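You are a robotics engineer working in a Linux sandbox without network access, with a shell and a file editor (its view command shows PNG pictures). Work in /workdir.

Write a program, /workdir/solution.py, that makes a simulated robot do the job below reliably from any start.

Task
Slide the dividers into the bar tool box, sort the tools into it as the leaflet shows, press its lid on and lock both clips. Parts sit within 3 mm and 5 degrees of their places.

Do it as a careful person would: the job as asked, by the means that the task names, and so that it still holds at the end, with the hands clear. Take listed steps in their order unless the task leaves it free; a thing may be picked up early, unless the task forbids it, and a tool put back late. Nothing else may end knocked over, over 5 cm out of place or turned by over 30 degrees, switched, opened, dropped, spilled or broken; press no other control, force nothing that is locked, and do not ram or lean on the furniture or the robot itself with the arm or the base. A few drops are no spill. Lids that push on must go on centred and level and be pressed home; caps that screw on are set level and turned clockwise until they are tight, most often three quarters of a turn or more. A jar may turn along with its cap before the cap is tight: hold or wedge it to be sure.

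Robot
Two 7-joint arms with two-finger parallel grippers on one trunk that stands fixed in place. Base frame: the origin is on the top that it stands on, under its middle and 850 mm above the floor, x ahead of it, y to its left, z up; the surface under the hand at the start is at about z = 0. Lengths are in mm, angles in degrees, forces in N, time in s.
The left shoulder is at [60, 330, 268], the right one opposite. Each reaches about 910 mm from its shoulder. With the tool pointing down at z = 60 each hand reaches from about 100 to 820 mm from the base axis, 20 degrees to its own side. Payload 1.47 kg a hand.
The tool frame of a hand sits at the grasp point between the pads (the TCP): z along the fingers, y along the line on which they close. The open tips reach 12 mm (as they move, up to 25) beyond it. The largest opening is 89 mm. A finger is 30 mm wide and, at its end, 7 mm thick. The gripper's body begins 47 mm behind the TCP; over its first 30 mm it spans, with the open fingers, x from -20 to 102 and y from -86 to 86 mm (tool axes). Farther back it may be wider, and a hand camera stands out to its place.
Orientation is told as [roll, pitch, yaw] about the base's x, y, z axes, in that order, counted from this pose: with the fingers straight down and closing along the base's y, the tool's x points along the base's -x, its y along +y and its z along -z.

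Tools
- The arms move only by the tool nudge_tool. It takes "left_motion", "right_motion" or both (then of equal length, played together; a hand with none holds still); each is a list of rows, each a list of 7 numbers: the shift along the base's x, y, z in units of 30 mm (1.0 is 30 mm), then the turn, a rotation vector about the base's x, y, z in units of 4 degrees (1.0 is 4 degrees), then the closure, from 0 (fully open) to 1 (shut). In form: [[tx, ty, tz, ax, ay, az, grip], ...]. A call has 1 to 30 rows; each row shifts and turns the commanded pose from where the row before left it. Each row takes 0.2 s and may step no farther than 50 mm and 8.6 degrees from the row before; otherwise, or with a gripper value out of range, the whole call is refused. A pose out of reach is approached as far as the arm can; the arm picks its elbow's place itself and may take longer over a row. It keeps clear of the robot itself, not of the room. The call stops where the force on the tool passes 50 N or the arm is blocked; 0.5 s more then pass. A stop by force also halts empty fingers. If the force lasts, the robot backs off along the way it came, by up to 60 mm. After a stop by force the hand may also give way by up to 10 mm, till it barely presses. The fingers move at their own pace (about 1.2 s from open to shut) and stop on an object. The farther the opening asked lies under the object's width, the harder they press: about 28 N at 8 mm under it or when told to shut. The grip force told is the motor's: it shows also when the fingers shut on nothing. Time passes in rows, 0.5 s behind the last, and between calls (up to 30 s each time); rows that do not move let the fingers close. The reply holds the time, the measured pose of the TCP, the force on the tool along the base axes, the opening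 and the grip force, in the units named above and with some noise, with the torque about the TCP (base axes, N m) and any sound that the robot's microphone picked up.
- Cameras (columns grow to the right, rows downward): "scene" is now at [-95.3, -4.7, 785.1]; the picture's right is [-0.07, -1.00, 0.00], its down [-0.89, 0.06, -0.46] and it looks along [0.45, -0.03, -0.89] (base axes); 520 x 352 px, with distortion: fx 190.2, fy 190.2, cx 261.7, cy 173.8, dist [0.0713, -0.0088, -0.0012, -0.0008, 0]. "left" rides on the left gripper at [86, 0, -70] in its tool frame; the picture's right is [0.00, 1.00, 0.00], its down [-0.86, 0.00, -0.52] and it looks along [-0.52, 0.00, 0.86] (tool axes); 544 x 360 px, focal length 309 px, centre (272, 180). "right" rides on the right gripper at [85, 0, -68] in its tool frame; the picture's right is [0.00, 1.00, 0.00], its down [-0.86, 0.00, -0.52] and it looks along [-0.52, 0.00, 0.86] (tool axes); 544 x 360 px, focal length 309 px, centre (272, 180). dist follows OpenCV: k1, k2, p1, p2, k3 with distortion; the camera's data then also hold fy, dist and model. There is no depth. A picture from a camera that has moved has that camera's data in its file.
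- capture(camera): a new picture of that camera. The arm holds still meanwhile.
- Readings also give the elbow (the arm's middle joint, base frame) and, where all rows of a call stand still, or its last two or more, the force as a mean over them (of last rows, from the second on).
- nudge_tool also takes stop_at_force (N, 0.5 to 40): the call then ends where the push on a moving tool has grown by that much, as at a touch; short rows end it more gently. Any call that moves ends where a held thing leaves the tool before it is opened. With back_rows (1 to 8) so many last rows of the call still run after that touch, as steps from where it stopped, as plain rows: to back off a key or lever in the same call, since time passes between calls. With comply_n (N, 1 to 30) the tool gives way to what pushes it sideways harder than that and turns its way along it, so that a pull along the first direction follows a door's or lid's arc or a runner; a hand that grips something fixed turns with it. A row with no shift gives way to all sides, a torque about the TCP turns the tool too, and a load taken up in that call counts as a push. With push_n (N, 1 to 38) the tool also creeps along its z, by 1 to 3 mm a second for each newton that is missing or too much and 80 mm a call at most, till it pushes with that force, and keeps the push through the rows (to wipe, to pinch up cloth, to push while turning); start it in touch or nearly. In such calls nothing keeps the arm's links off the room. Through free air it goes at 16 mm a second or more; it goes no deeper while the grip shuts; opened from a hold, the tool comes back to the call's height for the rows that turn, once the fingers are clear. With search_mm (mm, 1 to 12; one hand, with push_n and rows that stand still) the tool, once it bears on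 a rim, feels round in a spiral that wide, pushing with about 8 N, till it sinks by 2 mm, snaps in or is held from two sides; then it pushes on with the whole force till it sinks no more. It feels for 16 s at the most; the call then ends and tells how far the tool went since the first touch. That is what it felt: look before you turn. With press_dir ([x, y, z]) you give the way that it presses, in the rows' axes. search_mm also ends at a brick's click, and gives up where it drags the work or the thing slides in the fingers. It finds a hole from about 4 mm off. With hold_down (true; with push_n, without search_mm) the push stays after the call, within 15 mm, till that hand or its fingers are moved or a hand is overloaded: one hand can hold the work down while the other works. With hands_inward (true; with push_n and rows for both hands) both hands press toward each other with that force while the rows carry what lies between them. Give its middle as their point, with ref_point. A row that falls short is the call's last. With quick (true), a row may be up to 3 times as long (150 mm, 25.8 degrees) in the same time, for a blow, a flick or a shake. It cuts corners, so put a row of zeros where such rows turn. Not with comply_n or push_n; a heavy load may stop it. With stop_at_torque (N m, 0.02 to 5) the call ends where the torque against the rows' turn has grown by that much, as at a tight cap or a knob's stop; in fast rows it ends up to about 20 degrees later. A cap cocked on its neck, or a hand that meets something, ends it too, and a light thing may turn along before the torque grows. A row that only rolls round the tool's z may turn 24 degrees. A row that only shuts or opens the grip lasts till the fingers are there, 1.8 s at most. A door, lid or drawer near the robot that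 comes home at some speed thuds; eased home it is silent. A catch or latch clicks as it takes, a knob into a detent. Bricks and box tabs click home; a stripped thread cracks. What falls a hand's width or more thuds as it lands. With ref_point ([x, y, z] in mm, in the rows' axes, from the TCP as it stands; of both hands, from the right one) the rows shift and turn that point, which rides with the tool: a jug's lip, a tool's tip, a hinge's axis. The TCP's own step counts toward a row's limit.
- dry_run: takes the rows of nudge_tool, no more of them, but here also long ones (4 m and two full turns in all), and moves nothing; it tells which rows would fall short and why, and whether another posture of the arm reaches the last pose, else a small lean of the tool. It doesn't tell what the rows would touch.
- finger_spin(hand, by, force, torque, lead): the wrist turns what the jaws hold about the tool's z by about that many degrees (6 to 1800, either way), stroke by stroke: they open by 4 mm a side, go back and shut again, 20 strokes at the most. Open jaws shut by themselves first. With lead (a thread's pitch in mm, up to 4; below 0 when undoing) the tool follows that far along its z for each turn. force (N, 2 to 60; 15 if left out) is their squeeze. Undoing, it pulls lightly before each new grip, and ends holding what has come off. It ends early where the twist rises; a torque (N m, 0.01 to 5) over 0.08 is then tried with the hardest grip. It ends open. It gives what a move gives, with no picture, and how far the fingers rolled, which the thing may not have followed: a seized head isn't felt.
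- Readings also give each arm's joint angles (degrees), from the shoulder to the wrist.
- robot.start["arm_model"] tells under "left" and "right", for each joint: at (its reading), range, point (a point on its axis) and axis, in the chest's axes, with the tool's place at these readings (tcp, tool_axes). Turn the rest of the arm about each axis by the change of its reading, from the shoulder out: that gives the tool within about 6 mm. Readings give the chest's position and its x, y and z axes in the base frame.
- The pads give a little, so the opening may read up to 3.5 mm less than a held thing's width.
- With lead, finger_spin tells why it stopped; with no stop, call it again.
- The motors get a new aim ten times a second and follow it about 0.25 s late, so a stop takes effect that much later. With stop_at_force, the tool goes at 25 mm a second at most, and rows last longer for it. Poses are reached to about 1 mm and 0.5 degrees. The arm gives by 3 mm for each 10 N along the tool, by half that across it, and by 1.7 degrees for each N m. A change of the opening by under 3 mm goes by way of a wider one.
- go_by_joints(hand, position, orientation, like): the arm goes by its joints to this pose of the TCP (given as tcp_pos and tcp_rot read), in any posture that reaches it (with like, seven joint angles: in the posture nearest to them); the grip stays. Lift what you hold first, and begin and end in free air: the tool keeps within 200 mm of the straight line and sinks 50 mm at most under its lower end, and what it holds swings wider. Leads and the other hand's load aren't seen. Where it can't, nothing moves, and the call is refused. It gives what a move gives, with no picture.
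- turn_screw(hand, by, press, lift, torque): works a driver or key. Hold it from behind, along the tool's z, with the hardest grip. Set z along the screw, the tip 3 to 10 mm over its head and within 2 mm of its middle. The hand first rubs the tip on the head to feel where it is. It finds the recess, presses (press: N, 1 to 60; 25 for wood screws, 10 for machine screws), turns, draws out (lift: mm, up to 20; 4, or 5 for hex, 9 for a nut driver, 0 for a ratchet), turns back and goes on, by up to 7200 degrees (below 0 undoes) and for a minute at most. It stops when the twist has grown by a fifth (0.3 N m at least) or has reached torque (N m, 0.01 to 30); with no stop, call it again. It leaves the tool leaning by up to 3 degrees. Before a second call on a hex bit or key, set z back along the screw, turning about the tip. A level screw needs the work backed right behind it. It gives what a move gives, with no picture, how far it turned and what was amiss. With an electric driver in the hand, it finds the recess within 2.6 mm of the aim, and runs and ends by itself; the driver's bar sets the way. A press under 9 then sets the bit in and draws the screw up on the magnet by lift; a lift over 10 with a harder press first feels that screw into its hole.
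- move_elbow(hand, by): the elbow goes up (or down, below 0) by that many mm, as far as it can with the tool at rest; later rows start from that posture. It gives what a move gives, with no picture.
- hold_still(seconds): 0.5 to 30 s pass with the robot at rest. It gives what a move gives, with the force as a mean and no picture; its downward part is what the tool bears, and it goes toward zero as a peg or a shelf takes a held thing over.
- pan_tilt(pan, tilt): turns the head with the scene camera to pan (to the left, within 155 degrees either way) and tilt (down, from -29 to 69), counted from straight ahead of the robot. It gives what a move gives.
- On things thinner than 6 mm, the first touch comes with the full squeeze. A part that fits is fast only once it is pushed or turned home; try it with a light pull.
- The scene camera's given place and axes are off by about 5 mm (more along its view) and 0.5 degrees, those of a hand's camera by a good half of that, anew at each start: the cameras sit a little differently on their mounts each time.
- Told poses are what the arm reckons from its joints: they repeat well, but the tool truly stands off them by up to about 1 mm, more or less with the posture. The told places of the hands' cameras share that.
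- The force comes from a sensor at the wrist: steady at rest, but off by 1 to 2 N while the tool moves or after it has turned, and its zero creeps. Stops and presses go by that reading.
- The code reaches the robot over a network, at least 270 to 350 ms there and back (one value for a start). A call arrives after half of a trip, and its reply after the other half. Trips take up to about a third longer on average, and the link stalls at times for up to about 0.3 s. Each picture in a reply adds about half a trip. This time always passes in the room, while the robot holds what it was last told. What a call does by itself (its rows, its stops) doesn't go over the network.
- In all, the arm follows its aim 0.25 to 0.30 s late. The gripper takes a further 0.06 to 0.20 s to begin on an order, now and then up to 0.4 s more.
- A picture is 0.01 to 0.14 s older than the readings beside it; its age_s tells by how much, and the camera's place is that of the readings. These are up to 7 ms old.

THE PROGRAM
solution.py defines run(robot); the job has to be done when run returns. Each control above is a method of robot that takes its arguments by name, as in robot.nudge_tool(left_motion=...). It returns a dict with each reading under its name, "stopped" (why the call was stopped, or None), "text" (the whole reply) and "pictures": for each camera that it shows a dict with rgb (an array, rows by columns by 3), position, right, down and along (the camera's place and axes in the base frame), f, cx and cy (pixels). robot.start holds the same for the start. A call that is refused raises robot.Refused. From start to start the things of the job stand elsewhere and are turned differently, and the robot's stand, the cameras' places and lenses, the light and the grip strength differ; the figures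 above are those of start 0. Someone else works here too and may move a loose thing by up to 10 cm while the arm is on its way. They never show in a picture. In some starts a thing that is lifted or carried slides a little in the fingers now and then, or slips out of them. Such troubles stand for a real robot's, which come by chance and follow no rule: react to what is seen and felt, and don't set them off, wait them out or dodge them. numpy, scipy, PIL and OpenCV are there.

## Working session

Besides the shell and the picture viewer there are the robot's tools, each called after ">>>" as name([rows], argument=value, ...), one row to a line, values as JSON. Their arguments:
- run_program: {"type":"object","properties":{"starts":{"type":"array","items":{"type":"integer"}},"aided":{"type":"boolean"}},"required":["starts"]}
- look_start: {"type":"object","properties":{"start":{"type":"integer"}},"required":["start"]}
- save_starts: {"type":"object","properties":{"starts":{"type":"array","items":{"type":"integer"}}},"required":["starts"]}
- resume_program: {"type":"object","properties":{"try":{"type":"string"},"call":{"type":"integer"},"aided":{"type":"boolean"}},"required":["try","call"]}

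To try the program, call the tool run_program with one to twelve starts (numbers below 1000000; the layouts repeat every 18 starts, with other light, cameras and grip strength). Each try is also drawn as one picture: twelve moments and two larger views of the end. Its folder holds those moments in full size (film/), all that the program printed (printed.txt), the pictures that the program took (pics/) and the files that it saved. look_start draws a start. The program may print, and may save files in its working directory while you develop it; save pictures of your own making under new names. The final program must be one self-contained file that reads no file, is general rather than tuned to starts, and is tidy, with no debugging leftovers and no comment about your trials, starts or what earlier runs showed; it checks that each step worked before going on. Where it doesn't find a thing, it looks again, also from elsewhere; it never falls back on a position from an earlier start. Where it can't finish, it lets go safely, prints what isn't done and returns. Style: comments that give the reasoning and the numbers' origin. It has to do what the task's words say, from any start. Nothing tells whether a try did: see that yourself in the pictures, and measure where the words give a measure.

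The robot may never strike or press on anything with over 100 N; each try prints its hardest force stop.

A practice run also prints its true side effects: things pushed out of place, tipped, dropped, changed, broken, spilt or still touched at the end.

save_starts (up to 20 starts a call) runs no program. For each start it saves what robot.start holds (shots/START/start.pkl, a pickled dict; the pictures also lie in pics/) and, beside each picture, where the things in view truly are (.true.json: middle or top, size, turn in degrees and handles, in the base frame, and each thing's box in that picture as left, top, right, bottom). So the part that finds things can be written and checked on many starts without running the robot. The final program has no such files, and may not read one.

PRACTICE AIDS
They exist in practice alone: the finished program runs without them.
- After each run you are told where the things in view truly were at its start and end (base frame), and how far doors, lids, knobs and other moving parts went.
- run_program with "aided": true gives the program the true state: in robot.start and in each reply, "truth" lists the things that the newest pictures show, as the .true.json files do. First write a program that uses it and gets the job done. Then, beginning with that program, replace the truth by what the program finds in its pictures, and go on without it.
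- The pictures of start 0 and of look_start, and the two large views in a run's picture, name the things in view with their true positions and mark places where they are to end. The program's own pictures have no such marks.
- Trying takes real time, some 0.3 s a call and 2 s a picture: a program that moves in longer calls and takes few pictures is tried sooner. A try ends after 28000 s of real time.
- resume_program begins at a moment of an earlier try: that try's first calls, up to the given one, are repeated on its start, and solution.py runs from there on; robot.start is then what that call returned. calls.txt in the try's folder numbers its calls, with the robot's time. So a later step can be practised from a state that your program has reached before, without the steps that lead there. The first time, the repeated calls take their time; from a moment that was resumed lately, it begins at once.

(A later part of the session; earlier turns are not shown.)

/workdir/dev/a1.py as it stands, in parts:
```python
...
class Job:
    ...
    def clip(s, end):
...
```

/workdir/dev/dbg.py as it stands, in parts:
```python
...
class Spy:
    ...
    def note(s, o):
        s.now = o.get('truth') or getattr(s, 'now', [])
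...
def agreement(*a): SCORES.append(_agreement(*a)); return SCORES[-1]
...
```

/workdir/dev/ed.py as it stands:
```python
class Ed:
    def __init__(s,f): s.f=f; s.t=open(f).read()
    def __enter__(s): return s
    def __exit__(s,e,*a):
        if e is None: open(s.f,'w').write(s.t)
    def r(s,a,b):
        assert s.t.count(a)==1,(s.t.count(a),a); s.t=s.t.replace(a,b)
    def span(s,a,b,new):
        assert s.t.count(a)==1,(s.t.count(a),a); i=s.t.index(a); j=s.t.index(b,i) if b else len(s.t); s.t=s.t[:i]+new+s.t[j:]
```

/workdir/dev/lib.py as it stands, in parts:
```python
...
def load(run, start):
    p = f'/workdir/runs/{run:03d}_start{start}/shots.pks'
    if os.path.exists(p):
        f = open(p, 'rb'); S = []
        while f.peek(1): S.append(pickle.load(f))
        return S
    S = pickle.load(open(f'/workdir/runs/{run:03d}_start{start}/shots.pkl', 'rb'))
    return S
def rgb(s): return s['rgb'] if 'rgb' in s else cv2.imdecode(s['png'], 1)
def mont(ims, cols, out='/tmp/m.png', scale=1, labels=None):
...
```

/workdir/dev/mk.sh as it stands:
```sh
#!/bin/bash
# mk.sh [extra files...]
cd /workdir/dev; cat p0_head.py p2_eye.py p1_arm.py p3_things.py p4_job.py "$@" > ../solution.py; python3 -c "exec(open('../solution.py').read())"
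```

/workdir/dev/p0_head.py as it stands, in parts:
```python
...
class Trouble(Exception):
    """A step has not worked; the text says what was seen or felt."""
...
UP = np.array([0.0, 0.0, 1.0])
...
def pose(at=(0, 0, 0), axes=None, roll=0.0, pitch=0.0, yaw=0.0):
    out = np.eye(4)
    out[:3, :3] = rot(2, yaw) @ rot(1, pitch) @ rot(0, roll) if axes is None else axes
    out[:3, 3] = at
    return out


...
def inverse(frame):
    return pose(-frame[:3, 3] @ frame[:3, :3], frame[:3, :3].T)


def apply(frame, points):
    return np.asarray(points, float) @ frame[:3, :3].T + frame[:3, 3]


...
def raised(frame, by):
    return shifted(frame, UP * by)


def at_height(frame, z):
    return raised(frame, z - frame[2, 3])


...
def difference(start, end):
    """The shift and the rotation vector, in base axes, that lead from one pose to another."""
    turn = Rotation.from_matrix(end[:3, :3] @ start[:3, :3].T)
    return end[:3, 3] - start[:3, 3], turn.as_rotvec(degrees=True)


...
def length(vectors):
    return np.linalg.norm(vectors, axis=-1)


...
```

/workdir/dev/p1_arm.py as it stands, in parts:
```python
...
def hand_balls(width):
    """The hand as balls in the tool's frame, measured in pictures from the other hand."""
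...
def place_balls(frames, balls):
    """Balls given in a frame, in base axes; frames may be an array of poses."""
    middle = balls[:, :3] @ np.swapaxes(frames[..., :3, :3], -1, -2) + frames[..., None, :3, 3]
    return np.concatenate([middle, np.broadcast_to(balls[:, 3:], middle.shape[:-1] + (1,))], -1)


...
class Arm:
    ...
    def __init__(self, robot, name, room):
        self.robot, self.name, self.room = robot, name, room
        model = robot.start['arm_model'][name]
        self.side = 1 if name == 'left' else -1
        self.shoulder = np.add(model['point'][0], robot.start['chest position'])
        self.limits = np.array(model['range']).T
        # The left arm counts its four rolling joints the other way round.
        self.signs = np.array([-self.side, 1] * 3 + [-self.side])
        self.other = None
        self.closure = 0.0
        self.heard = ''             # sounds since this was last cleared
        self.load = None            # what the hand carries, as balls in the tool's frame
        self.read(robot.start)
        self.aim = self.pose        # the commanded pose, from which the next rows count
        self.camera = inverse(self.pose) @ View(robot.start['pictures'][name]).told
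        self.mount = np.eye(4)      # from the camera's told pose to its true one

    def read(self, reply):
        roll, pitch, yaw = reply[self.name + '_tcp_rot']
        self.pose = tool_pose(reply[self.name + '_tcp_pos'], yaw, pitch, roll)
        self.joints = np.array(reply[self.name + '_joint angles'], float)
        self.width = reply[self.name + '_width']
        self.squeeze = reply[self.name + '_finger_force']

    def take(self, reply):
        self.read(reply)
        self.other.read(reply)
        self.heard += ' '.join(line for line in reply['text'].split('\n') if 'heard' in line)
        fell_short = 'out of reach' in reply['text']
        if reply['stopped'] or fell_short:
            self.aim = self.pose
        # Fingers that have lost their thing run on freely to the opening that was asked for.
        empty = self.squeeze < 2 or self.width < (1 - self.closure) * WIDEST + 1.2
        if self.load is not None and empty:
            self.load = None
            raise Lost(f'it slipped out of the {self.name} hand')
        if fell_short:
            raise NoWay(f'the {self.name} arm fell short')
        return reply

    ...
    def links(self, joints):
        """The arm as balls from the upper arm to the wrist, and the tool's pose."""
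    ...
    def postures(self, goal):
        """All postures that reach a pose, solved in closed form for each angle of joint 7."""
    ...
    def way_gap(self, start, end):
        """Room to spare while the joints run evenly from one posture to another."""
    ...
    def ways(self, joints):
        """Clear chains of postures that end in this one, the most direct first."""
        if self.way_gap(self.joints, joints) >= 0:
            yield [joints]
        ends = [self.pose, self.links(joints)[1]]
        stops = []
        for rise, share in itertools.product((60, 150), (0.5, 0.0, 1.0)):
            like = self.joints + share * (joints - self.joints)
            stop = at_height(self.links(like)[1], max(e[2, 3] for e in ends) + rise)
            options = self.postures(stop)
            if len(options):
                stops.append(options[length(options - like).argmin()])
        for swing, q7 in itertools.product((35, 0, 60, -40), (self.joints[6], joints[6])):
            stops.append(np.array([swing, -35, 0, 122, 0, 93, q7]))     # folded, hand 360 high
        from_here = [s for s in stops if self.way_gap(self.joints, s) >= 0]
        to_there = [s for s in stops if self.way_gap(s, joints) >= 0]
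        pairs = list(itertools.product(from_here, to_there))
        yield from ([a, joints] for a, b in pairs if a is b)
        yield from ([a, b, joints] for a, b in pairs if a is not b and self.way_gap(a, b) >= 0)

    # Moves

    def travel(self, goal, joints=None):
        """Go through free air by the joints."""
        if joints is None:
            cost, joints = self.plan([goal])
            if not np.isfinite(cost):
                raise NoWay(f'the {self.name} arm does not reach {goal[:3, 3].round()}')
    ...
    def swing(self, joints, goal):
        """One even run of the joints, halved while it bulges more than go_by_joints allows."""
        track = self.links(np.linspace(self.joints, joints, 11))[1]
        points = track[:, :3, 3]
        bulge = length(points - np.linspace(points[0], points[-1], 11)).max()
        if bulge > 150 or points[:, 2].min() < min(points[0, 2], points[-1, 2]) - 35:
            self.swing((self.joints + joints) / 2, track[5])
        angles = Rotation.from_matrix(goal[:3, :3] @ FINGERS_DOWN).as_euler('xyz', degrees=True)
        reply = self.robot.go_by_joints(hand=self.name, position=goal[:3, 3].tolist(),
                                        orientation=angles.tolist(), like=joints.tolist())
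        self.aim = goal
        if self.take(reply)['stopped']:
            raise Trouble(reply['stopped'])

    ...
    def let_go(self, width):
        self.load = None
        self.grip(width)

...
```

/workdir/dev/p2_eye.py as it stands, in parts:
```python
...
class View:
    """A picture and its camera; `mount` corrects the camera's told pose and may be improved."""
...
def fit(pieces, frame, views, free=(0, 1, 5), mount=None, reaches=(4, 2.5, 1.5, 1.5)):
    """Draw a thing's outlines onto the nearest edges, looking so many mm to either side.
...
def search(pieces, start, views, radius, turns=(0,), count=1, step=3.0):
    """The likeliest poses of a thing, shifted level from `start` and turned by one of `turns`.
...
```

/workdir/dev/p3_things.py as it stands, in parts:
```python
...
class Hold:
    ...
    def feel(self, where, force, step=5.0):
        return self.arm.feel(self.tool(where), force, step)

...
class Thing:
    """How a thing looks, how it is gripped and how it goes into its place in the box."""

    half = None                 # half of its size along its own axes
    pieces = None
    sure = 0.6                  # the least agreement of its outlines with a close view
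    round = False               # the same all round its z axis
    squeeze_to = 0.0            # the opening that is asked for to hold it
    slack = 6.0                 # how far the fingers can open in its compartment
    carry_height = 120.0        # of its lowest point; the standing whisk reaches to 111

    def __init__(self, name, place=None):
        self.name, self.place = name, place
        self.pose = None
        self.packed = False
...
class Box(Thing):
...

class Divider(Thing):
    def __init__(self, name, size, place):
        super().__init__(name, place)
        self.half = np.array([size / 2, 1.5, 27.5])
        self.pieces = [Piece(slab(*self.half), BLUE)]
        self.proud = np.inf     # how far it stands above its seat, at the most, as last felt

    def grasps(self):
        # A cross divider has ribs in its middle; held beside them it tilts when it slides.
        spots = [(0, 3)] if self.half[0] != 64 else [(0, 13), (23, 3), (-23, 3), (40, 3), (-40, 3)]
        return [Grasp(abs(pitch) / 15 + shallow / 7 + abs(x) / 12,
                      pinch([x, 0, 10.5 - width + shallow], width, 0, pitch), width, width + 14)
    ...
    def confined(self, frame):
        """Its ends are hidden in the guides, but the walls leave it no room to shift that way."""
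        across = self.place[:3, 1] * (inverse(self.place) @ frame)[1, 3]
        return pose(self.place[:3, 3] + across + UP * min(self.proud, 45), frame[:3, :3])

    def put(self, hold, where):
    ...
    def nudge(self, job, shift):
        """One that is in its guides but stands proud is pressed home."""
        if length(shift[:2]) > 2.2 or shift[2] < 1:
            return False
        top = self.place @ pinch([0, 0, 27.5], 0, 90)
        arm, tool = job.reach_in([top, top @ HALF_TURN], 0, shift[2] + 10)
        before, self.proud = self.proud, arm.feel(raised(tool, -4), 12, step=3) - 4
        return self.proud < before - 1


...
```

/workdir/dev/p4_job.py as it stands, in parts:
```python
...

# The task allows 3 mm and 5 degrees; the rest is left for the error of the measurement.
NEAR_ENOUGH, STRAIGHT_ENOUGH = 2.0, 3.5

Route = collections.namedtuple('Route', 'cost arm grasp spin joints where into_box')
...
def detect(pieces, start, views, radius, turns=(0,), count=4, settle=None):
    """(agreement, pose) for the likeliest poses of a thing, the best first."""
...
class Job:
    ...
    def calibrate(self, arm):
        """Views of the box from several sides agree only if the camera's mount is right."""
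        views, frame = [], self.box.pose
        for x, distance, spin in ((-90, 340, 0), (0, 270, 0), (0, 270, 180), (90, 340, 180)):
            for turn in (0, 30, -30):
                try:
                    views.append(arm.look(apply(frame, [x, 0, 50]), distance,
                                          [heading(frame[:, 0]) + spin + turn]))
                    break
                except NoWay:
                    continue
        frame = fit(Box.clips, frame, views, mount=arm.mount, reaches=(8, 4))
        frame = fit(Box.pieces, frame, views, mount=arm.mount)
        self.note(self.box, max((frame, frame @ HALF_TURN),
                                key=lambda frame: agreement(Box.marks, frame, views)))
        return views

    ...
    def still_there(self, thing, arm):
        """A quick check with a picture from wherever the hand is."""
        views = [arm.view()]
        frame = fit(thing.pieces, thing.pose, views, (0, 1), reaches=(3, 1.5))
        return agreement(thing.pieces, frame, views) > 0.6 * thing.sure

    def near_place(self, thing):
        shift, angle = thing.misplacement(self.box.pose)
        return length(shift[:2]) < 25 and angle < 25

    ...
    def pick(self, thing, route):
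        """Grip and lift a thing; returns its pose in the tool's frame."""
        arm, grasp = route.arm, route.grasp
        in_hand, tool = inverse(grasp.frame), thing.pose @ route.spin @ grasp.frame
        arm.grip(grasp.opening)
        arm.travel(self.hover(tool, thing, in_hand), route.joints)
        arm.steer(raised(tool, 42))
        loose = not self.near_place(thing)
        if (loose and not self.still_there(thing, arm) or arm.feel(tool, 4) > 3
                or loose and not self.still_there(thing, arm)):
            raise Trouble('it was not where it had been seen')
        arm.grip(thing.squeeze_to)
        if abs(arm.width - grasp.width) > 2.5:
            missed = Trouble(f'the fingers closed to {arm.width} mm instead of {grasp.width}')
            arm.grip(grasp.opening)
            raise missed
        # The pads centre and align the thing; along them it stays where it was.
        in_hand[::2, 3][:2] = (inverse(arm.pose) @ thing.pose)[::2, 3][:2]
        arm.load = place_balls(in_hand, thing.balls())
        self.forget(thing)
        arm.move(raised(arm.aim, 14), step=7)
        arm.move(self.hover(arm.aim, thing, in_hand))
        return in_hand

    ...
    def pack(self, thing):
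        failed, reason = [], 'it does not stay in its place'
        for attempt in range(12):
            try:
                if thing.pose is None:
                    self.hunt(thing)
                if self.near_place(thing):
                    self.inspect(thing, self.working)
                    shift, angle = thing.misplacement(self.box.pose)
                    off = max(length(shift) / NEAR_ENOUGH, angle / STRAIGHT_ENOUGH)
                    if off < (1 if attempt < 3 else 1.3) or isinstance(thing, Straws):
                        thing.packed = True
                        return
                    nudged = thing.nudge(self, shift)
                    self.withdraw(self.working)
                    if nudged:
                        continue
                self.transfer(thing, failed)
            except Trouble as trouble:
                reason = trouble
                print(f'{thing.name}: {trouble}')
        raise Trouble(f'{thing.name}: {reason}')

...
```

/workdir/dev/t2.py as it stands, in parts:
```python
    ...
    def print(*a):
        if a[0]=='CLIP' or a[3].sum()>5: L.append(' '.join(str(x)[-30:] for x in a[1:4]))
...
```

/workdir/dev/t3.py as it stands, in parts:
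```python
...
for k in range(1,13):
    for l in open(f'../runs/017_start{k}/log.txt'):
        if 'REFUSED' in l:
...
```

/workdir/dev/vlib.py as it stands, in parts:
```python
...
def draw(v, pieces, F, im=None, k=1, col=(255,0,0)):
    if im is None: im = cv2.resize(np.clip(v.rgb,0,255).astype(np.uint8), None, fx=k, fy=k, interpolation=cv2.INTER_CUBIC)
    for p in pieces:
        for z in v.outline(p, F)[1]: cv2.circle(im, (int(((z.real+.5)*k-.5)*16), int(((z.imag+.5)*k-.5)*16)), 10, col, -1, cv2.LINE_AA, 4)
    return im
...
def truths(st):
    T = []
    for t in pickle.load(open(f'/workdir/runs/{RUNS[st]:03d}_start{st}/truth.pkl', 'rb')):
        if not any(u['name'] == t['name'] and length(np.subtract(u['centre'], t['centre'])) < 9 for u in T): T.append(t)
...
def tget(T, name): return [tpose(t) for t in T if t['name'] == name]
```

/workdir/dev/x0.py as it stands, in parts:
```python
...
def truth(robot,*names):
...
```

```bash
cd /workdir; cat > dev/sum.py <<'E'
#!/usr/bin/env python3
# sum.py RUN [starts]: one line per step; clean steps are abbreviated
import sys, glob, re
run = int(sys.argv[1]); sel = sys.argv[2:]
for d in sorted(glob.glob(f'/workdir/runs/{run:03d}_start*'), key=lambda d: int(d.split('start')[1])):
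    st = d.split('start')[1]
    if sel and st not in sel: continue
    L = open(d + '/log.txt').read().split('\n'); out = []; cur = ['stock']
    for l in L:
        l = l.replace(' divider', '').replace('-0. ', '0 ').replace('  ', ' ')
        if l.startswith('STEP'): out.append(cur); cur = [re.sub(r' cpu.*', '', l[5:]).replace(' call ', '#')]
        elif l.startswith('INSPECT'): cur.append('I' + re.sub(r'^INSPECT [a-z ]+(\d )?', ' ', l).replace(', ', ',').replace('true ', 't'))
        elif l.startswith('RAISE'): cur.append('!' + l[6:60])
        elif l.startswith(('HUNT', 'CLIP', 'VERDICT', 'real', 'Runtime', 'NOTE')) or 'Error' in l: cur.append(l[:260])
        elif l.startswith('  left') and float(l.split()[1]) > 5.5: cur.append('L' + l.split()[1])
        elif 'RELAY' in l: cur.append('RELAY')
        elif 'REFUSED' in l: cur.append('REF')
    out.append(cur); print('==', st, end=' ')
    for c in out:
        D = []
        for x in c:
            if D and D[-1][0] == x: D[-1][1] += 1
            else: D.append([x, 1])
        t = '|'.join(x + (f' x{n}' if n > 1 else '') for x, n in D)
        if len(c) == 1 + (c[0] != 'stock') + (c[0][:4] == 'stic') and all(x[0] == 'I' for x in c[1:]): print('{' + c[0].replace(' ', '')[:3] + c[0][c[0].find('#'):] + (re.search(r't\(?(\[.*?\]|None)', c[-1]).group(1) if len(c) > 1 else '') + '}', end='')
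        else: print('\n  ', t[:900])
E
chmod +x dev/sum.py; dev/sum.py 24
```

```text
== 0 {stok}
   long#47|REF|I 0.91 0.91 [ 0. -0.2 0. ] 0.0 t([1,1,0],0,0)
{lef#75[0,-1,0]}{rig#97[-3,1,0]}
   short#123|L9.2|L85.7|I 0.50 [0  2.7 -0.1] 0.6 t([-1,1,0],0,0)|I 0.75 [0  0.1 -0.1] 0.7 t([0,0,0],0,0)|I 0.53 [ 0.  2.7 -0.1] 0.2 t([-1,0,0],0,0)|I 0.64 [0  0.3 -0.1] 0.6 t([0,0,0],0,0)|I 0.42 [0  2.3 -0.2] 0.1 t([0,0,0],0,1)|I 0.69 [0 -0.5 -0.2] 0.7 t([0,0,0],0,1)|I 0.51 [0  0.2 0. ] 0.6 t([0,0,0],0,1)
{cha#210[-3,-1,0]}
   sticker roll#234|I 0.98 0.33 [-6.8 0 0 ] 0.0 t([-10,-2,0],0,0)|I 0.97 [-4.3 -0.1 0 ] 0.0 t([-2,-3,0],0,0)|I 0.98 [-0.4 0.7 0 ] 0.0 t([2,-2,0],0,0)
{cup#276[1,0,0]}{cup#300[-3,-2,0]}
   cup 3#324|I 1.00 [-8. 0. -0.] 0.0 t([-5,-2,0],0,0)|I 0.99 [ 7.6 0.2 0 ] 0.0 t([4,-2,0],0,0)|I 0.99 [-0.1 0.4 0 ] 0.0 t([-4,-2,0],0,0)

   whisk#377|L13.1|I 0.58 [-8.7 7.9 0 ] 3.6 t([-8,2,0],90,1)|I 0.67 [-4.2 -3.1 0 ] 1.4 t([-6,-5,0],90,0)|I 0.73 [-2.5 -0.2 0 ] 4.0 t([-1,-3,0],90,0)
{whi#420[0,0,0]}{bla#442[-5,2,0]}
   lid#464|!Trouble it was not where it had been seen x12|!Trouble lid: it was not where it had been seen|VERDICT {'right cross': ([-6, 0, 0], 0, 6), 'cup 1': ([-5, -2, 0], 0, 0), 'cup 2': ([-4, -2, 0], 0, 0), 'cup 3': ([-4, -2, 0], 0, 0), 'black straws': ([-5, 2, 0], 0, 0), 'lid': ([357, 0, -73], 0, -3)} []|real 1686 cpu 33
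== 7 {stok}
   long#45|L7.4|I 0.68 [0  0.2 3.4] 0.1 t([1,0,0],0,0)|I 0.69 [0  0.3 -4. ] 0.0 t([1,0,0],0,0)|!Lost it slipped out of the left hand|HUNT long|!Trouble stopped (left hand): the held thing left the t|HUNT long|I 0.68 [0  0.4 -4. ] 0.2 t([-1,-1,0],0,0)|I 0.70 [0 -0.1 -4. ] 0.1 t([1,0,0],0,0)|I 0.65 [ 0.  0.4 -4. ] 0.0 t([1,0,0],0,0)|I 0.69 [ 0.  0.4 -4. ] 0.2 t([0,1,0],0,0)|I 0.69 [0 0 -4.] 0.0 t([0,0,0],0,0)|I 0.69 [ 0.  0.2 -4. ] 0.1 t([0,1,0],0,0)|I 0.70 [ 0. -0.1 -4. ] 0.1 t([1,0,0],0,0)|I 0.66 [0  0.4 -4. ] 0.0 t([-1,-1,0],0,0)|!Trouble long: stopped (left hand): the held thing left|VERDICT {'left cross': ([50, -431, 2], 0, 1), 'right cross': ([-31, -431, 2], 0, 1), 'short': ([110, -390, 2], 0, 1), 'charger': ([-182, -380, -4], 0, -22), 'sticker roll': ([12, -535, -4], 0, 0), 'cup 1': ([-14, -150, -4], 0, 0), 'cup 2': ([-14, -150, -18], 0|real 787 cpu 19
== 9 {stok}{lon#44[0,0,0]}{lef#72[1,0,0]}{rig#94[0,-1,0]}
   short#121|L14.1|I 0.64 [ 0. -0.1 10.1] 0.5 t([0,0,0],0,0)|I 0.57 [0 -0.3 -4. ] 0.6 t([0,0,0],0,0)|I 0.60 [0  0.1 -3.1] 0.3 t([0,0,0],0,0)|I 0.61 [0  0.2 -4. ] 0.4 t([0,1,0],0,0)|I 0.58 [ 0.  0.3 -4. ] 0.9 t([0,0,0],0,0)|I 0.73 [0  0.1 -3. ] 0.9 t([1,0,0],0,0)|I 0.61 [0 -0.2 -2.9] 0.6 t([2,0,0],0,0)|L11.4|I 0.68 [0 -0.2 7.4] 0.5 t([0,-1,0],0,0)|I 0.58 [0 -0.2 -4. ] 0.4 t([0,-1,0],0,0)|I 0.63 [0 -0.5 -4. ] 0.4 t([1,-1,0],0,0)|I 0.69 0.60 [0 -0.4 -4. ] 0.3 t([0,0,0],0,0)|!Trouble short: it does not stay in its place|VERDICT {'charger': ([203, 485, -4], 0, -40), 'sticker roll': ([-181, 400, -4], 0, 0), 'cup 1': ([33, 228, 2], 0, 0), 'cup 2': ([33, 228, -12], 0, 0), 'cup 3': ([33, 228, -26], 0, 0), 'whisk': ([-258, 247, 22], 0, 8), 'white straws': ([-27, -258, 2], 0, -17), |real 983 cpu 21
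== 10 {stok}{lon#45[-1,0,0]}{lef#72[-1,0,0]}{rig#95[-1,1,0]}{sho#117[1,-1,0]}{cha#143[0,-1,0]}{sti#167[1,0,0]}{cup#199[1,1,0]}{cup#238[0,0,0]}
   cup 3#263|!NoWay the left arm finds no clear way to [ 4. 147. 178|!NoWay the left arm finds no clear way to [230. 533. 40 x22|!Trouble cup 3: the left arm finds no clear way to [230|!NoWay the left arm finds no clear way to [230. 533. 40|real 856 cpu 43
```

```bash
cd /workdir; grep -E '^SPOT box|^STILL box' runs/024_start0/log.txt | cut -c1-100 | awk '{printf "%s | ", $0} END{print ""}' | sed 's/SPOT box True//g; s/STILL box/S/g; s/-43\. //g' | tr -s ' '; awk '/^STEP right cross/{f=1} /^STEP short/{f=0} f' runs/024_start0/log.txt | cut -c1-190 | tail -17; awk '/^STEP lid/{f=1} f' runs/024_start0/log.txt | grep -E '^STILL|^SPOT l|left ' | head -4;  awk '/^STEP cup 3/{f=1} f' runs/024_start10/log.txt | cut -c1-190 | head -12; grep -B3 -A1 'RAISE' runs/024_start7/log.txt | cut -c1-230 | head -12
```

```text
 0.49 0.35 0.28 0.22 [329. -71. 0.] err [ -3.7 -4.7 ] -0.9 | 0.90 0.28 [334. -66. 0.] err [ 1.3 0. ] -0.1 | S True 0.58 | 0.85 0.29 [335. -65. 0.] err [ 1.5 0.1 ] -0.1 | S True 0.79 | 0.88 0.32 [334. -65. 0.] err [ 1.2 -0.2 ] 0.0 | 0.59 0.23 [332. -60. 0.] err [ -1.4 4.7 ] 0.4 | S True 0.58 | 0.51 [329. -59. 0.] err [ -1.3 4.8 ] -0.0 | S False 0.24 | S True 0.24 | 0.52 0.33 [327. -52. 0.] err [ -1.4 4.8 ] -0.0 | 0.89 [329. -57. 0.] err [ 1. -0.3 ] -0.3 | 0.52 0.29 [326. -52. 0.] err [ -1.6 4.9 ] -0.1 | 0.89 0.26 [329. -57. 0.] err [ 1. -0.4 ] -0.3 | S True 0.42 | 0.51 0.18 [327. -50. 0.] err [ -1.5 4.5 ] 0.7 | 0.89 0.27 [329. -56. 0.] err [ 1.2 -0.6 ] 0.5 | S True 0.57 | 0.84 [329. -53. 0.] err [ 1.1 -0.1 ] 0.2 | 0.51 [327. -49. 0.] err [ -1.1 4.5 ] 0.5 | S False 0.12 | 0.50 [327. -48. 0.] err [ -1.3 4.6 ] 0.5 | S False 0.21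 | 0.51 [327. -48. 0.] err [ -1.5 4.9 ] 0.4 | 0.56 [327. -53. 0.] err [ -1.5 -1.1 ] 0.1 | 0.58 0.44 [326. -53. 0.] err [ -1.6 -0.9 ] 0.2 | 0.87 0.27 [329. -53. 0.] err [ 1.2 -0.6 ] 0.1 | S True 0.32 | 0.85 [329. -52. 0.] err [ 0.7 -0.4 ] 0.1 | 0.49 0.43 [327. -47. 0.] err [ -1.5 4.7 ] 0.3 | S True 0.37 | 0.46 [327. -47. 0.] err [ -1.4 4.9 ] 0.2 | S True 0.24 | 0.55 0.23 [327. -53. 0.] err [ -1.5 -0.7 ] 0.3 | S True 0.38 | 0.48 [327. -47. 0.] err [ -1.4 4.6 ] 0.3 | S True 0.37 | 0.46 [327. -47. 0.] err [ -1.5 4.7 ] 0.3 | S True 0.66 | 0.50 0.22 [327. -49. 0.] err [ -1.1 4.5 ] 0.3 | 0.51 0.23 [327. -49. 0.] err [ -1. 4.2 ] 0.2 | 0.51 0.39 [327. -49. 0.] err [ -1.1 4.3 ] 0.2 | S True 0.39 | 0.46 [327. -48. 0.] err [ -1.1 4.6 ] 0.2 | S True 0.39 | 0.56 0.40 [327. -55. 0.] err [ -1.2 -1.7 ] -0.2 | 
   #111 nudge r  d=[0.0,0.0,14.0] t=225.0 [271.0,333.2,70.8] [-0.2,0.2,-179.9] F[0.1,0.0,-0.5] T[0.0,0.0,0.0] w=13.3/28.2
   #112 nudge r  d=[0.0,0.0,100.3] t=226.9 [271.0,333.5,171.2] [-0.2,0.2,-179.9] F[0.0,0.0,0.0] T[0.0,0.0,0.0] w=13.3/28.1
   #113 go_by r  t=230.2 [306.8,-101.0,170.2] [-0.2,0.0,-179.4] F[-0.1,0.2,-0.4] T[-0.04,-0.02,0.0] w=13.3/27.6 q[42,-22,1,149,1,53,42] INHAND[-1,0,-1] tilt 0/0
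   #114 captu r {'camera': 'right'} INHAND[-1,0,-1] tilt 0/0
STILL box True 0.58
   #115 nudge r  d=[3.1,0.1,-15.7] t=231.8 [309.5,-100.8,154.9] [0.1,0.1,-179.8] F[-0.2,-0.1,-0.1] T[0.0,-0.05,0.0] w=13.3/28.0 INHAND[-1,0,0] tilt 1/0
   #116 nudge r {'stop_at_force': 3} d=[0.4,-0.1,-28.4] t=233.9 [310.1,-101.3,126.6] [0.1,0.0,-179.8] F[0.0,0.1,-0.1] T[-0.02,0.02,0.0] w=13.3/28.0 INHAND[-2,0,0] tilt 1/0
   #117 nudge r  d=[-5.5,0.4,0.9] t=235.4 [305.1,-100.7,127.7] [0.1,0.2,-179.8] F[1.1,-0.1,0.0] T[0.03,-0.01,-0.01] w=13.3/27.9 INHAND[-1,0,0] tilt 1/0
   #118 nudge r {'stop_at_force': 6} d=[0.3,-0.2,-77.2] t=239.8 [305.4,-100.7,54.2] [-0.1,0.0,-179.4] F[-0.8,-0.4,1.2] T[-0.01,-0.1,0.05] w=13.3/27.9 INHAND[-1,0,-1] tilt 0/0 stopped in row 
   left 3.7
   #119 nudge r  d=[0.0,0.0,0.0] t=241.1 [305.2,-101.0,54.1] [-0.1,0.0,-179.4] F[-0.1,0.1,0.0] T[-0.02,-0.02,0.01] w=19.4/0.1
   #120 nudge r  d=[0.0,0.0,120.8] t=243.0 [304.5,-101.0,174.9] [-0.1,-0.2,-179.4] F[0.0,0.3,-0.4] T[-0.05,0.0,0.01] w=19.4/0.1
   #121 nudge r  d=[0.0,0.0,0.0] t=245.1 [304.9,-100.8,174.9] [0.0,-0.2,-179.4] F[0.0,0.1,0.0] T[-0.03,0.0,0.01] w=88.9/0.0
   #122 go_by r  t=246.9 [293.8,-58.6,218.0] [0.0,31.1,-180.0] F[-0.1,0.5,-0.2] T[-0.06,-0.02,-0.06] w=88.9/0.0 q[48,-33,14,155,-28,44,78]
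   #123 captu r {'camera': 'right'}
SPOT box True 0.51 [329. -59.   0.] err [ -1.3   4.8 -43. ] -0.0
INSPECT right cross divider 0.47 0.35 [-1.3  0.  -0.3] 2.1 true ([-3, 1, 0], 0, 2)
SPOT lid True 0.72 0.50 [ 312. -409.   24.] err [-1.9  1.   0. ] 0.2
STILL lid True 0.66
STILL lid False 0.30
SPOT lid True 0.73 0.52 [ 312. -409.   24.] err [-2.   1.2 -0. ] -0.4
STEP cup 3 call 263 cpu 27
CHOOSE cup 3 left 6.2 grasp 1.0 51.5 
   #264 go_by r  t=507.6 [230.2,-533.1,409.0] [-0.1,0.1,130.1] F[0.6,-0.1,-0.2] T[0.01,0.09,0.0] w=88.7/0.0 q[-49,-38,0,120,0,98,0]
   #265 go_by l  t=510.3 [481.7,236.4,469.0] [6.1,13.8,147.5] F[0.2,0.6,0.0] T[-0.08,0.02,0.0] w=88.7/0.0 q[-16,-13,18,94,16,90,-30]
   #266 go_by l  t=513.2 [300.6,-157.3,216.4] [0.1,31.2,78.4] F[0.6,0.1,-0.4] T[-0.01,0.08,-0.03] w=88.7/0.0 q[16,3,43,125,35,34,-69]
   #267 captu l {'camera': 'left'}
SPOT box True 0.89 0.21 [ 294. -194.    0.] err [  0.3   0.1 -43. ] -0.7
   #268 go_by l  t=518.2 [296.7,164.6,386.2] [0.1,0.1,-126.9] F[0.2,0.2,-0.2] T[-0.01,0.03,0.01] w=88.7/0.1 q[32,-35,2,122,1,93,87]
   #269 go_by l  t=520.0 [-31.4,150.9,366.1] [-0.2,31.6,180.0] F[-0.4,0.2,-0.7] T[-0.01,-0.11,0.02] w=88.7/0.1 q[54,-73,43,128,11,108,77]
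   #270 go_by l  t=522.4 [-32.0,150.3,130.3] [-0.1,31.2,179.9] F[-0.4,0.2,-0.4] T[-0.02,-0.1,0.01] w=88.7/0.1 q[66,-81,74,158,40,87,89]
   #271 captu l {'camera': 'left'}
SPOT cup 3 True 1.00 [  7. 149.  24.] err [ 0.7 -0.1  0. ] -7.0
   #86 nudge l  d=[0.0,0.0,0.0] t=168.9 [261.1,-162.1,59.7] [-0.1,0.0,179.1] F[0.1,-0.1,0.1] T[0.03,0.0,-0.01] w=3.0/25.5
   #87 nudge l  d=[0.0,0.0,14.0] t=170.4 [261.2,-161.5,74.2] [-0.1,0.0,179.1] F[0.3,0.0,-0.6] T[0.01,0.03,-0.01] w=3.0/25.3 INHAND[-2,1,-4] tilt 0/0
   #88 nudge l  d=[0.0,0.0,105.8] t=172.1 [260.5,-161.2,179.7] [0.2,0.1,179.0] F[0.0,0.2,-0.1] T[-0.03,0.0,-0.02] w=0.0/23.4 INHAND[0,-1,115] tilt 0/0
RAISE Lost it slipped out of the left hand
long divider: it slipped out of the left hand
HUNT long divider
   #89 go_by l  t=173.2 [261.8,-161.2,179.7] [0.1,0.2,179.1] F[0.7,0.1,-0.1] T[0.01,0.07,0.01] w=0.0/22.3 q[55,14,14,108,-4,58,70] stopped (left hand): the held thing left the tool
RAISE Trouble stopped (left hand): the held thing left the tool; the commanded pose is now the measured one
long divider: stopped (left hand): the held thing left the tool; the commanded pose is now the measured one
--
   #262 nudge l {'stop_at_force': 6} d=[-0.7,0.5,-77.0] t=500.4 [268.0,-166.3,59.7] [0.1,-0.1,178.8] F[-0.1,-0.1,-0.5] T[0.02,-0.01,-0.01] w=3.0/25.3 INHAND[0,0,-4] tilt 0/0
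   #263 nudge l  d=[0.0,0.0,0.0] t=501.9 [268.0,-166.2,59.5] [0.1,-0.1,179.3] F[-0.4,-0.1,0.0] T[0.0,-0.05,0.0] w=8.1/0.0
```

```bash
cd /workdir/dev; cat > jlib.py <<'E'
from vlib import *
for f in ('p3_things','p4_job'): exec(compile(open(f'/workdir/dev/{f}.py').read(), f, 'exec'))
import vlib
def sview(s, mount=None):
    h = hand_balls(s['w'])[:-6]
    if s.get('load') is not None: h = np.vstack([h, s['load']])
    return View(dict(s, rgb=rgb(s)), s['mount'] if mount is None else mount, place_balls(s['pose'], h))
def tbox(s):
    t = [t for t in s['truth'] if t['name']=='bar tool box']
    return pose([*t[0]['centre'][:2],0], yaw=t[0]['yaw']) if t else None
E
python3 - <<'E'
from jlib import *
for st in (0,7,9,10):
    S=load(24,st)
    for h in ('left','right'):
        C=[s for s in S if s['tag'].startswith('calibrate') and s['hand']==h]
        m=[s for s in S if s['hand']==h][-1]['mount']
        cam=inverse(C[0]['pose'])@sview(C[0]).told@m
        V=[sview(s,m) for s in C]; F=fit(Box.pieces,tbox(C[0]),V)
        print(st,h,len(C),np.concatenate(difference(np.eye(4),m)),cam[:3,3],[round(agreement(Box.pieces,F,[v]),2) for v in V])
        if st==0 and h=='right': ims=[draw(v,Box.pieces,F,k=1.5) for v in V]
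mont(ims,2)
E
```

```text
0 left 4 [ 0.06  1.26  3.05  0.15 -0.39 -0.07] [ 83.11  -0.8  -67.64] [np.float64(0.78), np.float64(0.86), np.float64(0.9), np.float64(0.77)]
0 right 4 [-1.27 -1.08 -5.14 -0.14  0.2   0.31] [ 88.71  -2.88 -72.11] [np.float64(0.46), np.float64(0.54), np.float64(0.48), np.float64(0.64)]
7 left 4 [ 3.61  1.96 -7.24 -0.2  -0.33  0.07] [ 88.69   4.82 -76.74] [np.float64(0.74), np.float64(0.88), np.float64(0.88), np.float64(0.72)]
7 right 4 [ 0.21  3.65 -1.54 -0.07 -0.03 -0.19] [ 83.99   1.34 -73.72] [np.float64(0.67), np.float64(0.88), np.float64(0.87), np.float64(0.74)]
9 left 4 [-0.44 -0.1  -3.37 -0.1  -0.19  0.07] [ 87.8    0.58 -72.43] [np.float64(0.77), np.float64(0.88), np.float64(0.87), np.float64(0.62)]
9 right 4 [-0.52 -3.92 -2.58  0.13 -0.34  0.03] [ 92.08  -1.75 -70.06] [np.float64(0.79), np.float64(0.89), np.float64(0.89), np.float64(0.68)]
10 left 4 [-1.65 -0.68  1.22  0.02 -0.3   0.09] [ 86.49  -1.22 -68.34] [np.float64(0.7), np.float64(0.74), np.float64(0.9), np.float64(0.75)]
10 right 4 [ 2.14  1.12 -0.85  0.18 -0.15 -0.  ] [ 86.51   3.07 -71.04] [np.float64(0.76), np.float64(0.91), np.float64(0.9), np.float64(0.88)]
```

View /tmp/m.png

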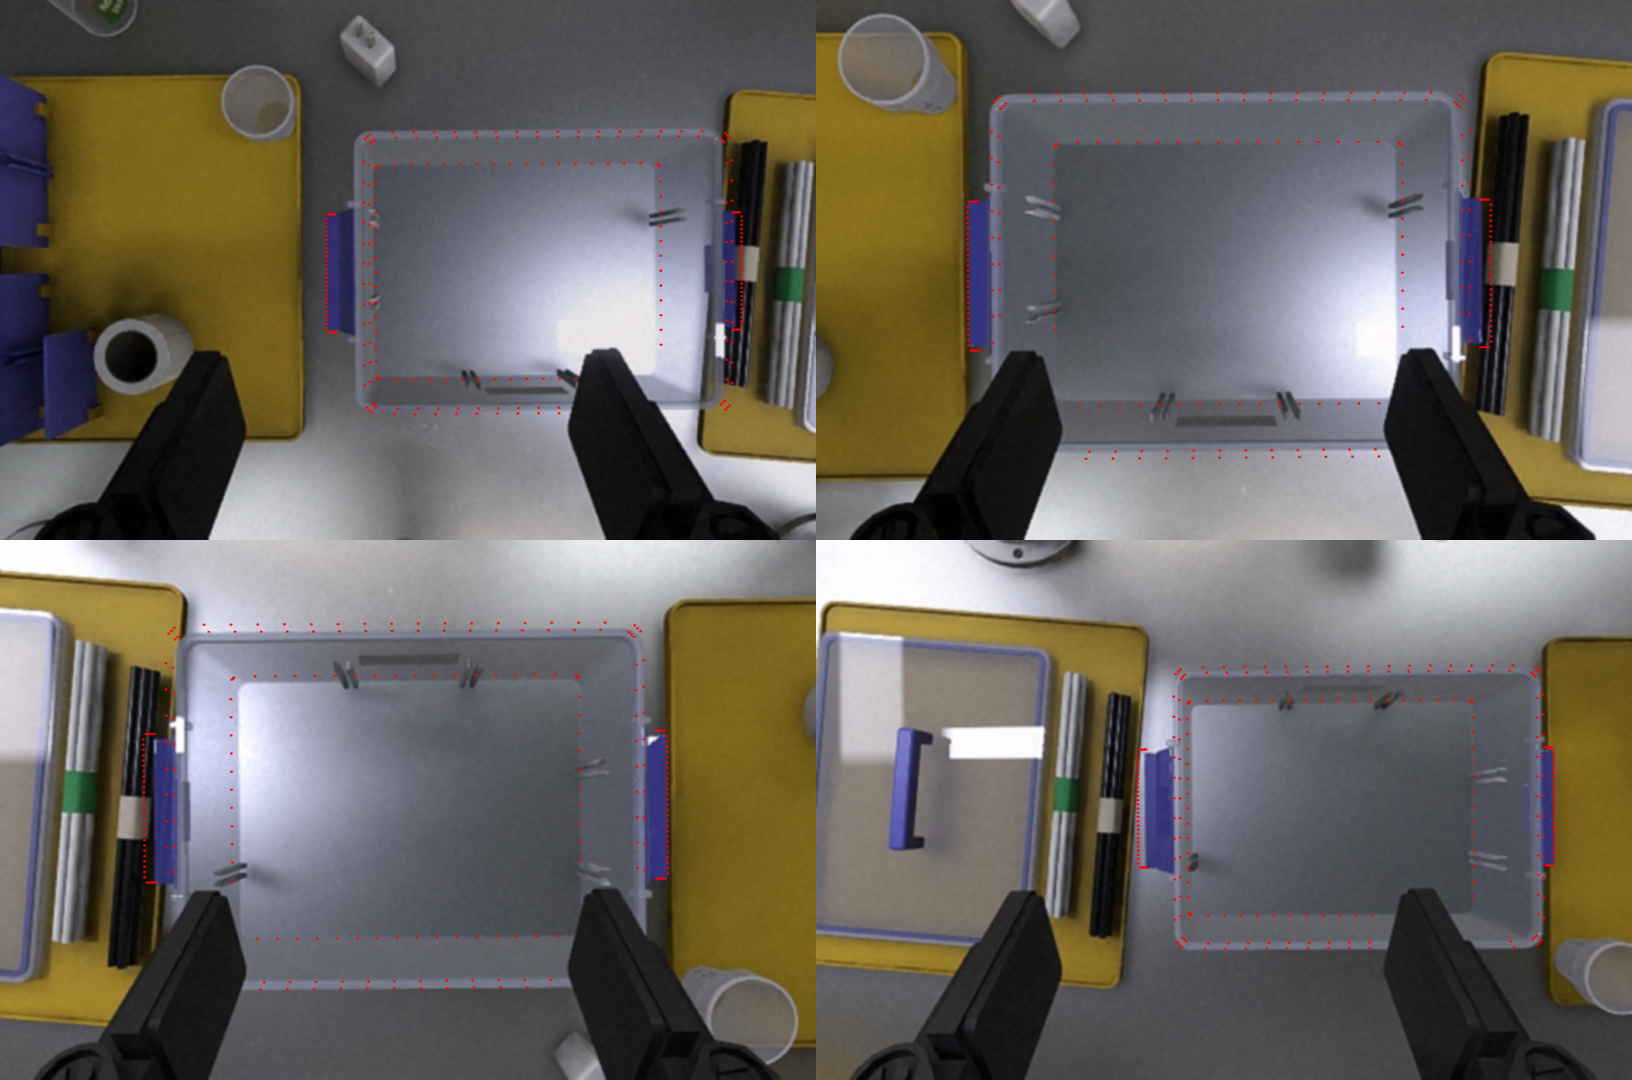

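```bash
cd /workdir/dev; cat > c1.py <<'E'
from jlib import *
rng=np.random.default_rng(0)
def old(V,F,m):
    F=fit(Box.clips,F,V,mount=m,reaches=(8,4)); return fit(Box.pieces,F,V,mount=m)
def new(V,F,m):
    tries=[]
    for z in (-8,-4,0,4,8):
        m[:]=pose(UP*z)
        # each view by itself
        seen=[detect(Box.pieces,F,[v],15,(-3,-1.5,0,1.5,3),1)[0][1] for v in V]
        A=np.vstack([np.c_[np.eye(2),-v.told[:2,:2]] for v in V]+[np.c_[np.zeros((2,2)),.3*np.eye(2)]]); b=np.concatenate([f[:2,3] for f in seen]+[[0,0]])
        x=np.linalg.lstsq(A,b,rcond=None)[0]; m[:2,3]=x[2:]
        f=fit(Box.pieces,pose([*x[:2],0],seen[1][:3,:3]),V,mount=m)
        tries.append((agreement(Box.pieces,f,V),f,m.copy()))
    s,f,m[:]=max(tries,key=lambda t:t[0]); return fit(Box.pieces,f,V,mount=m)
def new2(V,F,m):
    tries=[]
    for g in itertools.product((-3,3),(-3,3),(-6,0,6)):
        m[:]=pose(g); f=search(Box.pieces,F,V,12,(-3,-1.5,0,1.5,3))[0]
        f=fit(Box.pieces,f,V,mount=m)
        tries.append((agreement(Box.pieces,f,V),f,m.copy()))
    s,f,m[:]=max(tries,key=lambda t:t[0]); return fit(Box.pieces,f,V,mount=m)
sets=[]
for run,st in [(24,0),(24,7),(24,9),(24,10)]+[(RUNS[s],s) for s in range(18,36)]:
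    S=load(run,st)
    for h in ('left','right'):
        C=[s for s in S if s['tag'].startswith('cal') and s['hand']==h][:4]
        T=tbox(C[1]) if run==24 else at_height(tget(truths(st),'bar tool box')[0],0)
        m=np.eye(4); V=[sview(s,m) for s in C]; F=T@pose([*rng.normal(0,3,2),0],yaw=rng.normal(0,1)); o=[]
        for f in (old,new,new2):
            m[:]=np.eye(4); t=time.time(); G=f(V,F,m); o.append('%.2f %.1fs %s'%(agreement(Box.pieces,G,V),time.time()-t,m[:3,3].round(1)))
        if max(float(x[:4]) for x in o)-min(float(x[:4]) for x in o)>.015 or float(o[1][:4])<.7: print(st,h,len(V),*o)
E
grep -n "values = np.zeros" p2_eye.py; python3 - <<'E'
from ed import Ed
with Ed('/workdir/dev/p2_eye.py') as e:
    e.r('''    values = np.zeros(len(unknown))
''','''    values = np.zeros(len(unknown))
    if mount is not None:
        values[-6:] = np.concatenate(difference(np.eye(4), mount))
''')
E
python3 c1.py
```

```text
141:    values = np.zeros(len(unknown))
0 right 4 0.53 0.1s [-1.2 -1.1 -5.1] 0.80 1.0s [  0.5  -0.6 -10.4] 0.80 1.4s [  0.4  -0.6 -10.4]
9 left 4 0.48 0.1s [ 4.7 -0.1 -2.9] 0.78 0.9s [-0.5 -0.1 -3.4] 0.78 1.4s [-0.5 -0.1 -3.4]
20 right 4 0.58 0.1s [-0.4  2.6 -7.8] 0.75 0.9s [ 0.3  0.2 -8.3] 0.75 1.3s [ 0.4  0.2 -8.4]
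21 left 4 0.52 0.0s [ 1.3  0.3 -0.2] 0.81 0.7s [-2.7  1.1 -0.2] 0.81 1.2s [-2.7  1.  -0.2]
25 right 4 0.52 0.0s [-3.5 -1.9  3.4] 0.83 0.9s [ 4.9 -1.9  3. ] 0.83 1.4s [ 4.9 -1.9  3. ]
27 left 4 0.60 0.1s [-2.2  0.2 -5.1] 0.78 0.9s [-2.  -2.1 -5.1] 0.78 1.3s [-2.1 -2.  -5.1]
32 left 4 0.79 0.1s [ 3.5 -3.2 -1.9] 0.81 0.9s [ 3.2 -0.7 -1.7] 0.82 1.4s [ 3.3 -0.7 -1.6]
32 right 4 0.77 0.1s [-0.5  1.8 -0.2] 0.81 1.0s [-0.5  4.3  0. ] 0.81 1.4s [-0.5  4.3  0. ]
```

```bash
cd /workdir/dev; python3 - <<'E'
from ed import Ed
with Ed('p1_arm.py') as e:
    e.span('''        if self.way_gap(self.joints, joints) >= 0:
            yield [joints]''','''    # Moves''','''        if self.way_gap(self.joints, joints) >= 0:
            yield [joints]
        stops = []
        for rise, share in itertools.product((80, 160, 250), (0.5, 0.0, 1.0)):
            like = self.joints + share * (joints - self.joints)
            options = self.postures(raised(self.links(like)[1], rise))
            if len(options):
                stops.append(options[length(options - like).argmin()])
        for swing, q7 in itertools.product((35, 0, 60, -40), (self.joints[6], joints[6])):
            stops.append(np.array([swing, -35, 0, 122, 0, 93, q7]))     # folded, hand 360 high
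        stops += self.trail
        chains = [[self.joints]]
        while chains:
            shorter, unreached, chains = chains, [], []
            for stop in stops:
                chain = next((c for c in shorter if self.way_gap(c[-1], stop) >= 0), None)
                if chain is None:
                    unreached.append(stop)
                    continue
                chains.append(chain + [stop])
                if self.way_gap(stop, joints) >= 0:
                    yield chain[1:] + [stop, joints]
            stops = unreached

''')
    e.r('''        self.mount = np.eye(4)      # from''','''        self.trail = []             # the last postures: they lead back out of a tight spot
        self.mount = np.eye(4)      # from''')
    e.r('''        self.aim = goal
        if self.take''','''        self.aim, self.trail = goal, [self.joints] + self.trail[:4]
        if self.take''')
    e.r('''    def take(self, reply):
        self.read(reply)''','''    def take(self, reply):
        width = self.width
        self.read(reply)''')
    e.r('''            self.load = None
            raise Lost''','''            self.let_go(width + 6)
            raise Lost''')
    e.r('''        if self.load is not None and empty:''','''        if self.load is not None and (empty or 'left the tool' in reply['text']):''')
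with Ed('p3_things.py') as e:
    e.r('''before, self.proud = self.proud, arm.feel(raised(tool, -4), 12, step=3) - 4''','''before, self.proud = self.proud, arm.feel(raised(tool, -10), 12, step=3) - 10''')
    e.r('''UP * min(self.proud, 45), frame[:3, :3])
''','''UP * np.clip(self.proud, 0, 45), frame[:3, :3])

    def misplacement(self, box):
        """That of the worse end: one that has missed its guide is at least 5 off."""
        ends = [[-self.half[0], 0, 0], [self.half[0], 0, 0]]
        shifts = apply(inverse(box) @ self.pose, ends) - apply(self.place, ends)
        return max(shifts, key=length), super().misplacement(box)[1]
''')
    e.r('''if length(shift[:2]) > 2.2 or shift[2] < 1:''','''if length(shift[:2]) > self.near_enough or shift[2] < 1:''')
    e.r('''class Divider(Thing):
''','''class Divider(Thing):
    near_enough = 2.8

''')
    e.r('''    round = False  ''','''    near_enough = 2.0           # the task allows 3; the rest is for the error of the measurement
    round = False  ''')
with Ed('p4_job.py') as e:
    e.r('''# The task allows 3 mm and 5 degrees; the rest is left for the error of the measurement.
NEAR_ENOUGH, STRAIGHT_ENOUGH = 2.0, 3.5
''','''STRAIGHT_ENOUGH = 3.5       # the task allows 5 degrees
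''')
    e.r('length(shift) / NEAR_ENOUGH','length(shift) / thing.near_enough')
    e.span('''        frame = fit(Box.clips, frame''','''        self.note(self.box, max(''','''        # The box has many parallel edges, so a fit has to begin within 3 mm of the truth.
        fits = []
        for guess in itertools.product((-3, 3), (-3, 3), (-9, -3, 3, 9)):
            arm.mount[:] = pose(guess)
            start = search(Box.pieces, frame, views, 12, np.arange(-3, 4, 1.5))[0]
            found = fit(Box.pieces, start, views, mount=arm.mount)
            fits.append((agreement(Box.pieces, found, views), found, arm.mount.copy()))
        _, frame, arm.mount[:] = max(fits, key=lambda option: option[0])
        frame = fit(Box.pieces, frame, views, mount=arm.mount)
''')
    e.span('''        loose = not self.near_place''','''            raise Trouble('it was not where''','''        if not (self.near_place(thing) or self.still_there(thing, arm)) or arm.feel(tool, 4) > 3:
''')
E
bash mk.sh dbg.py
```

```text
(no output)
```

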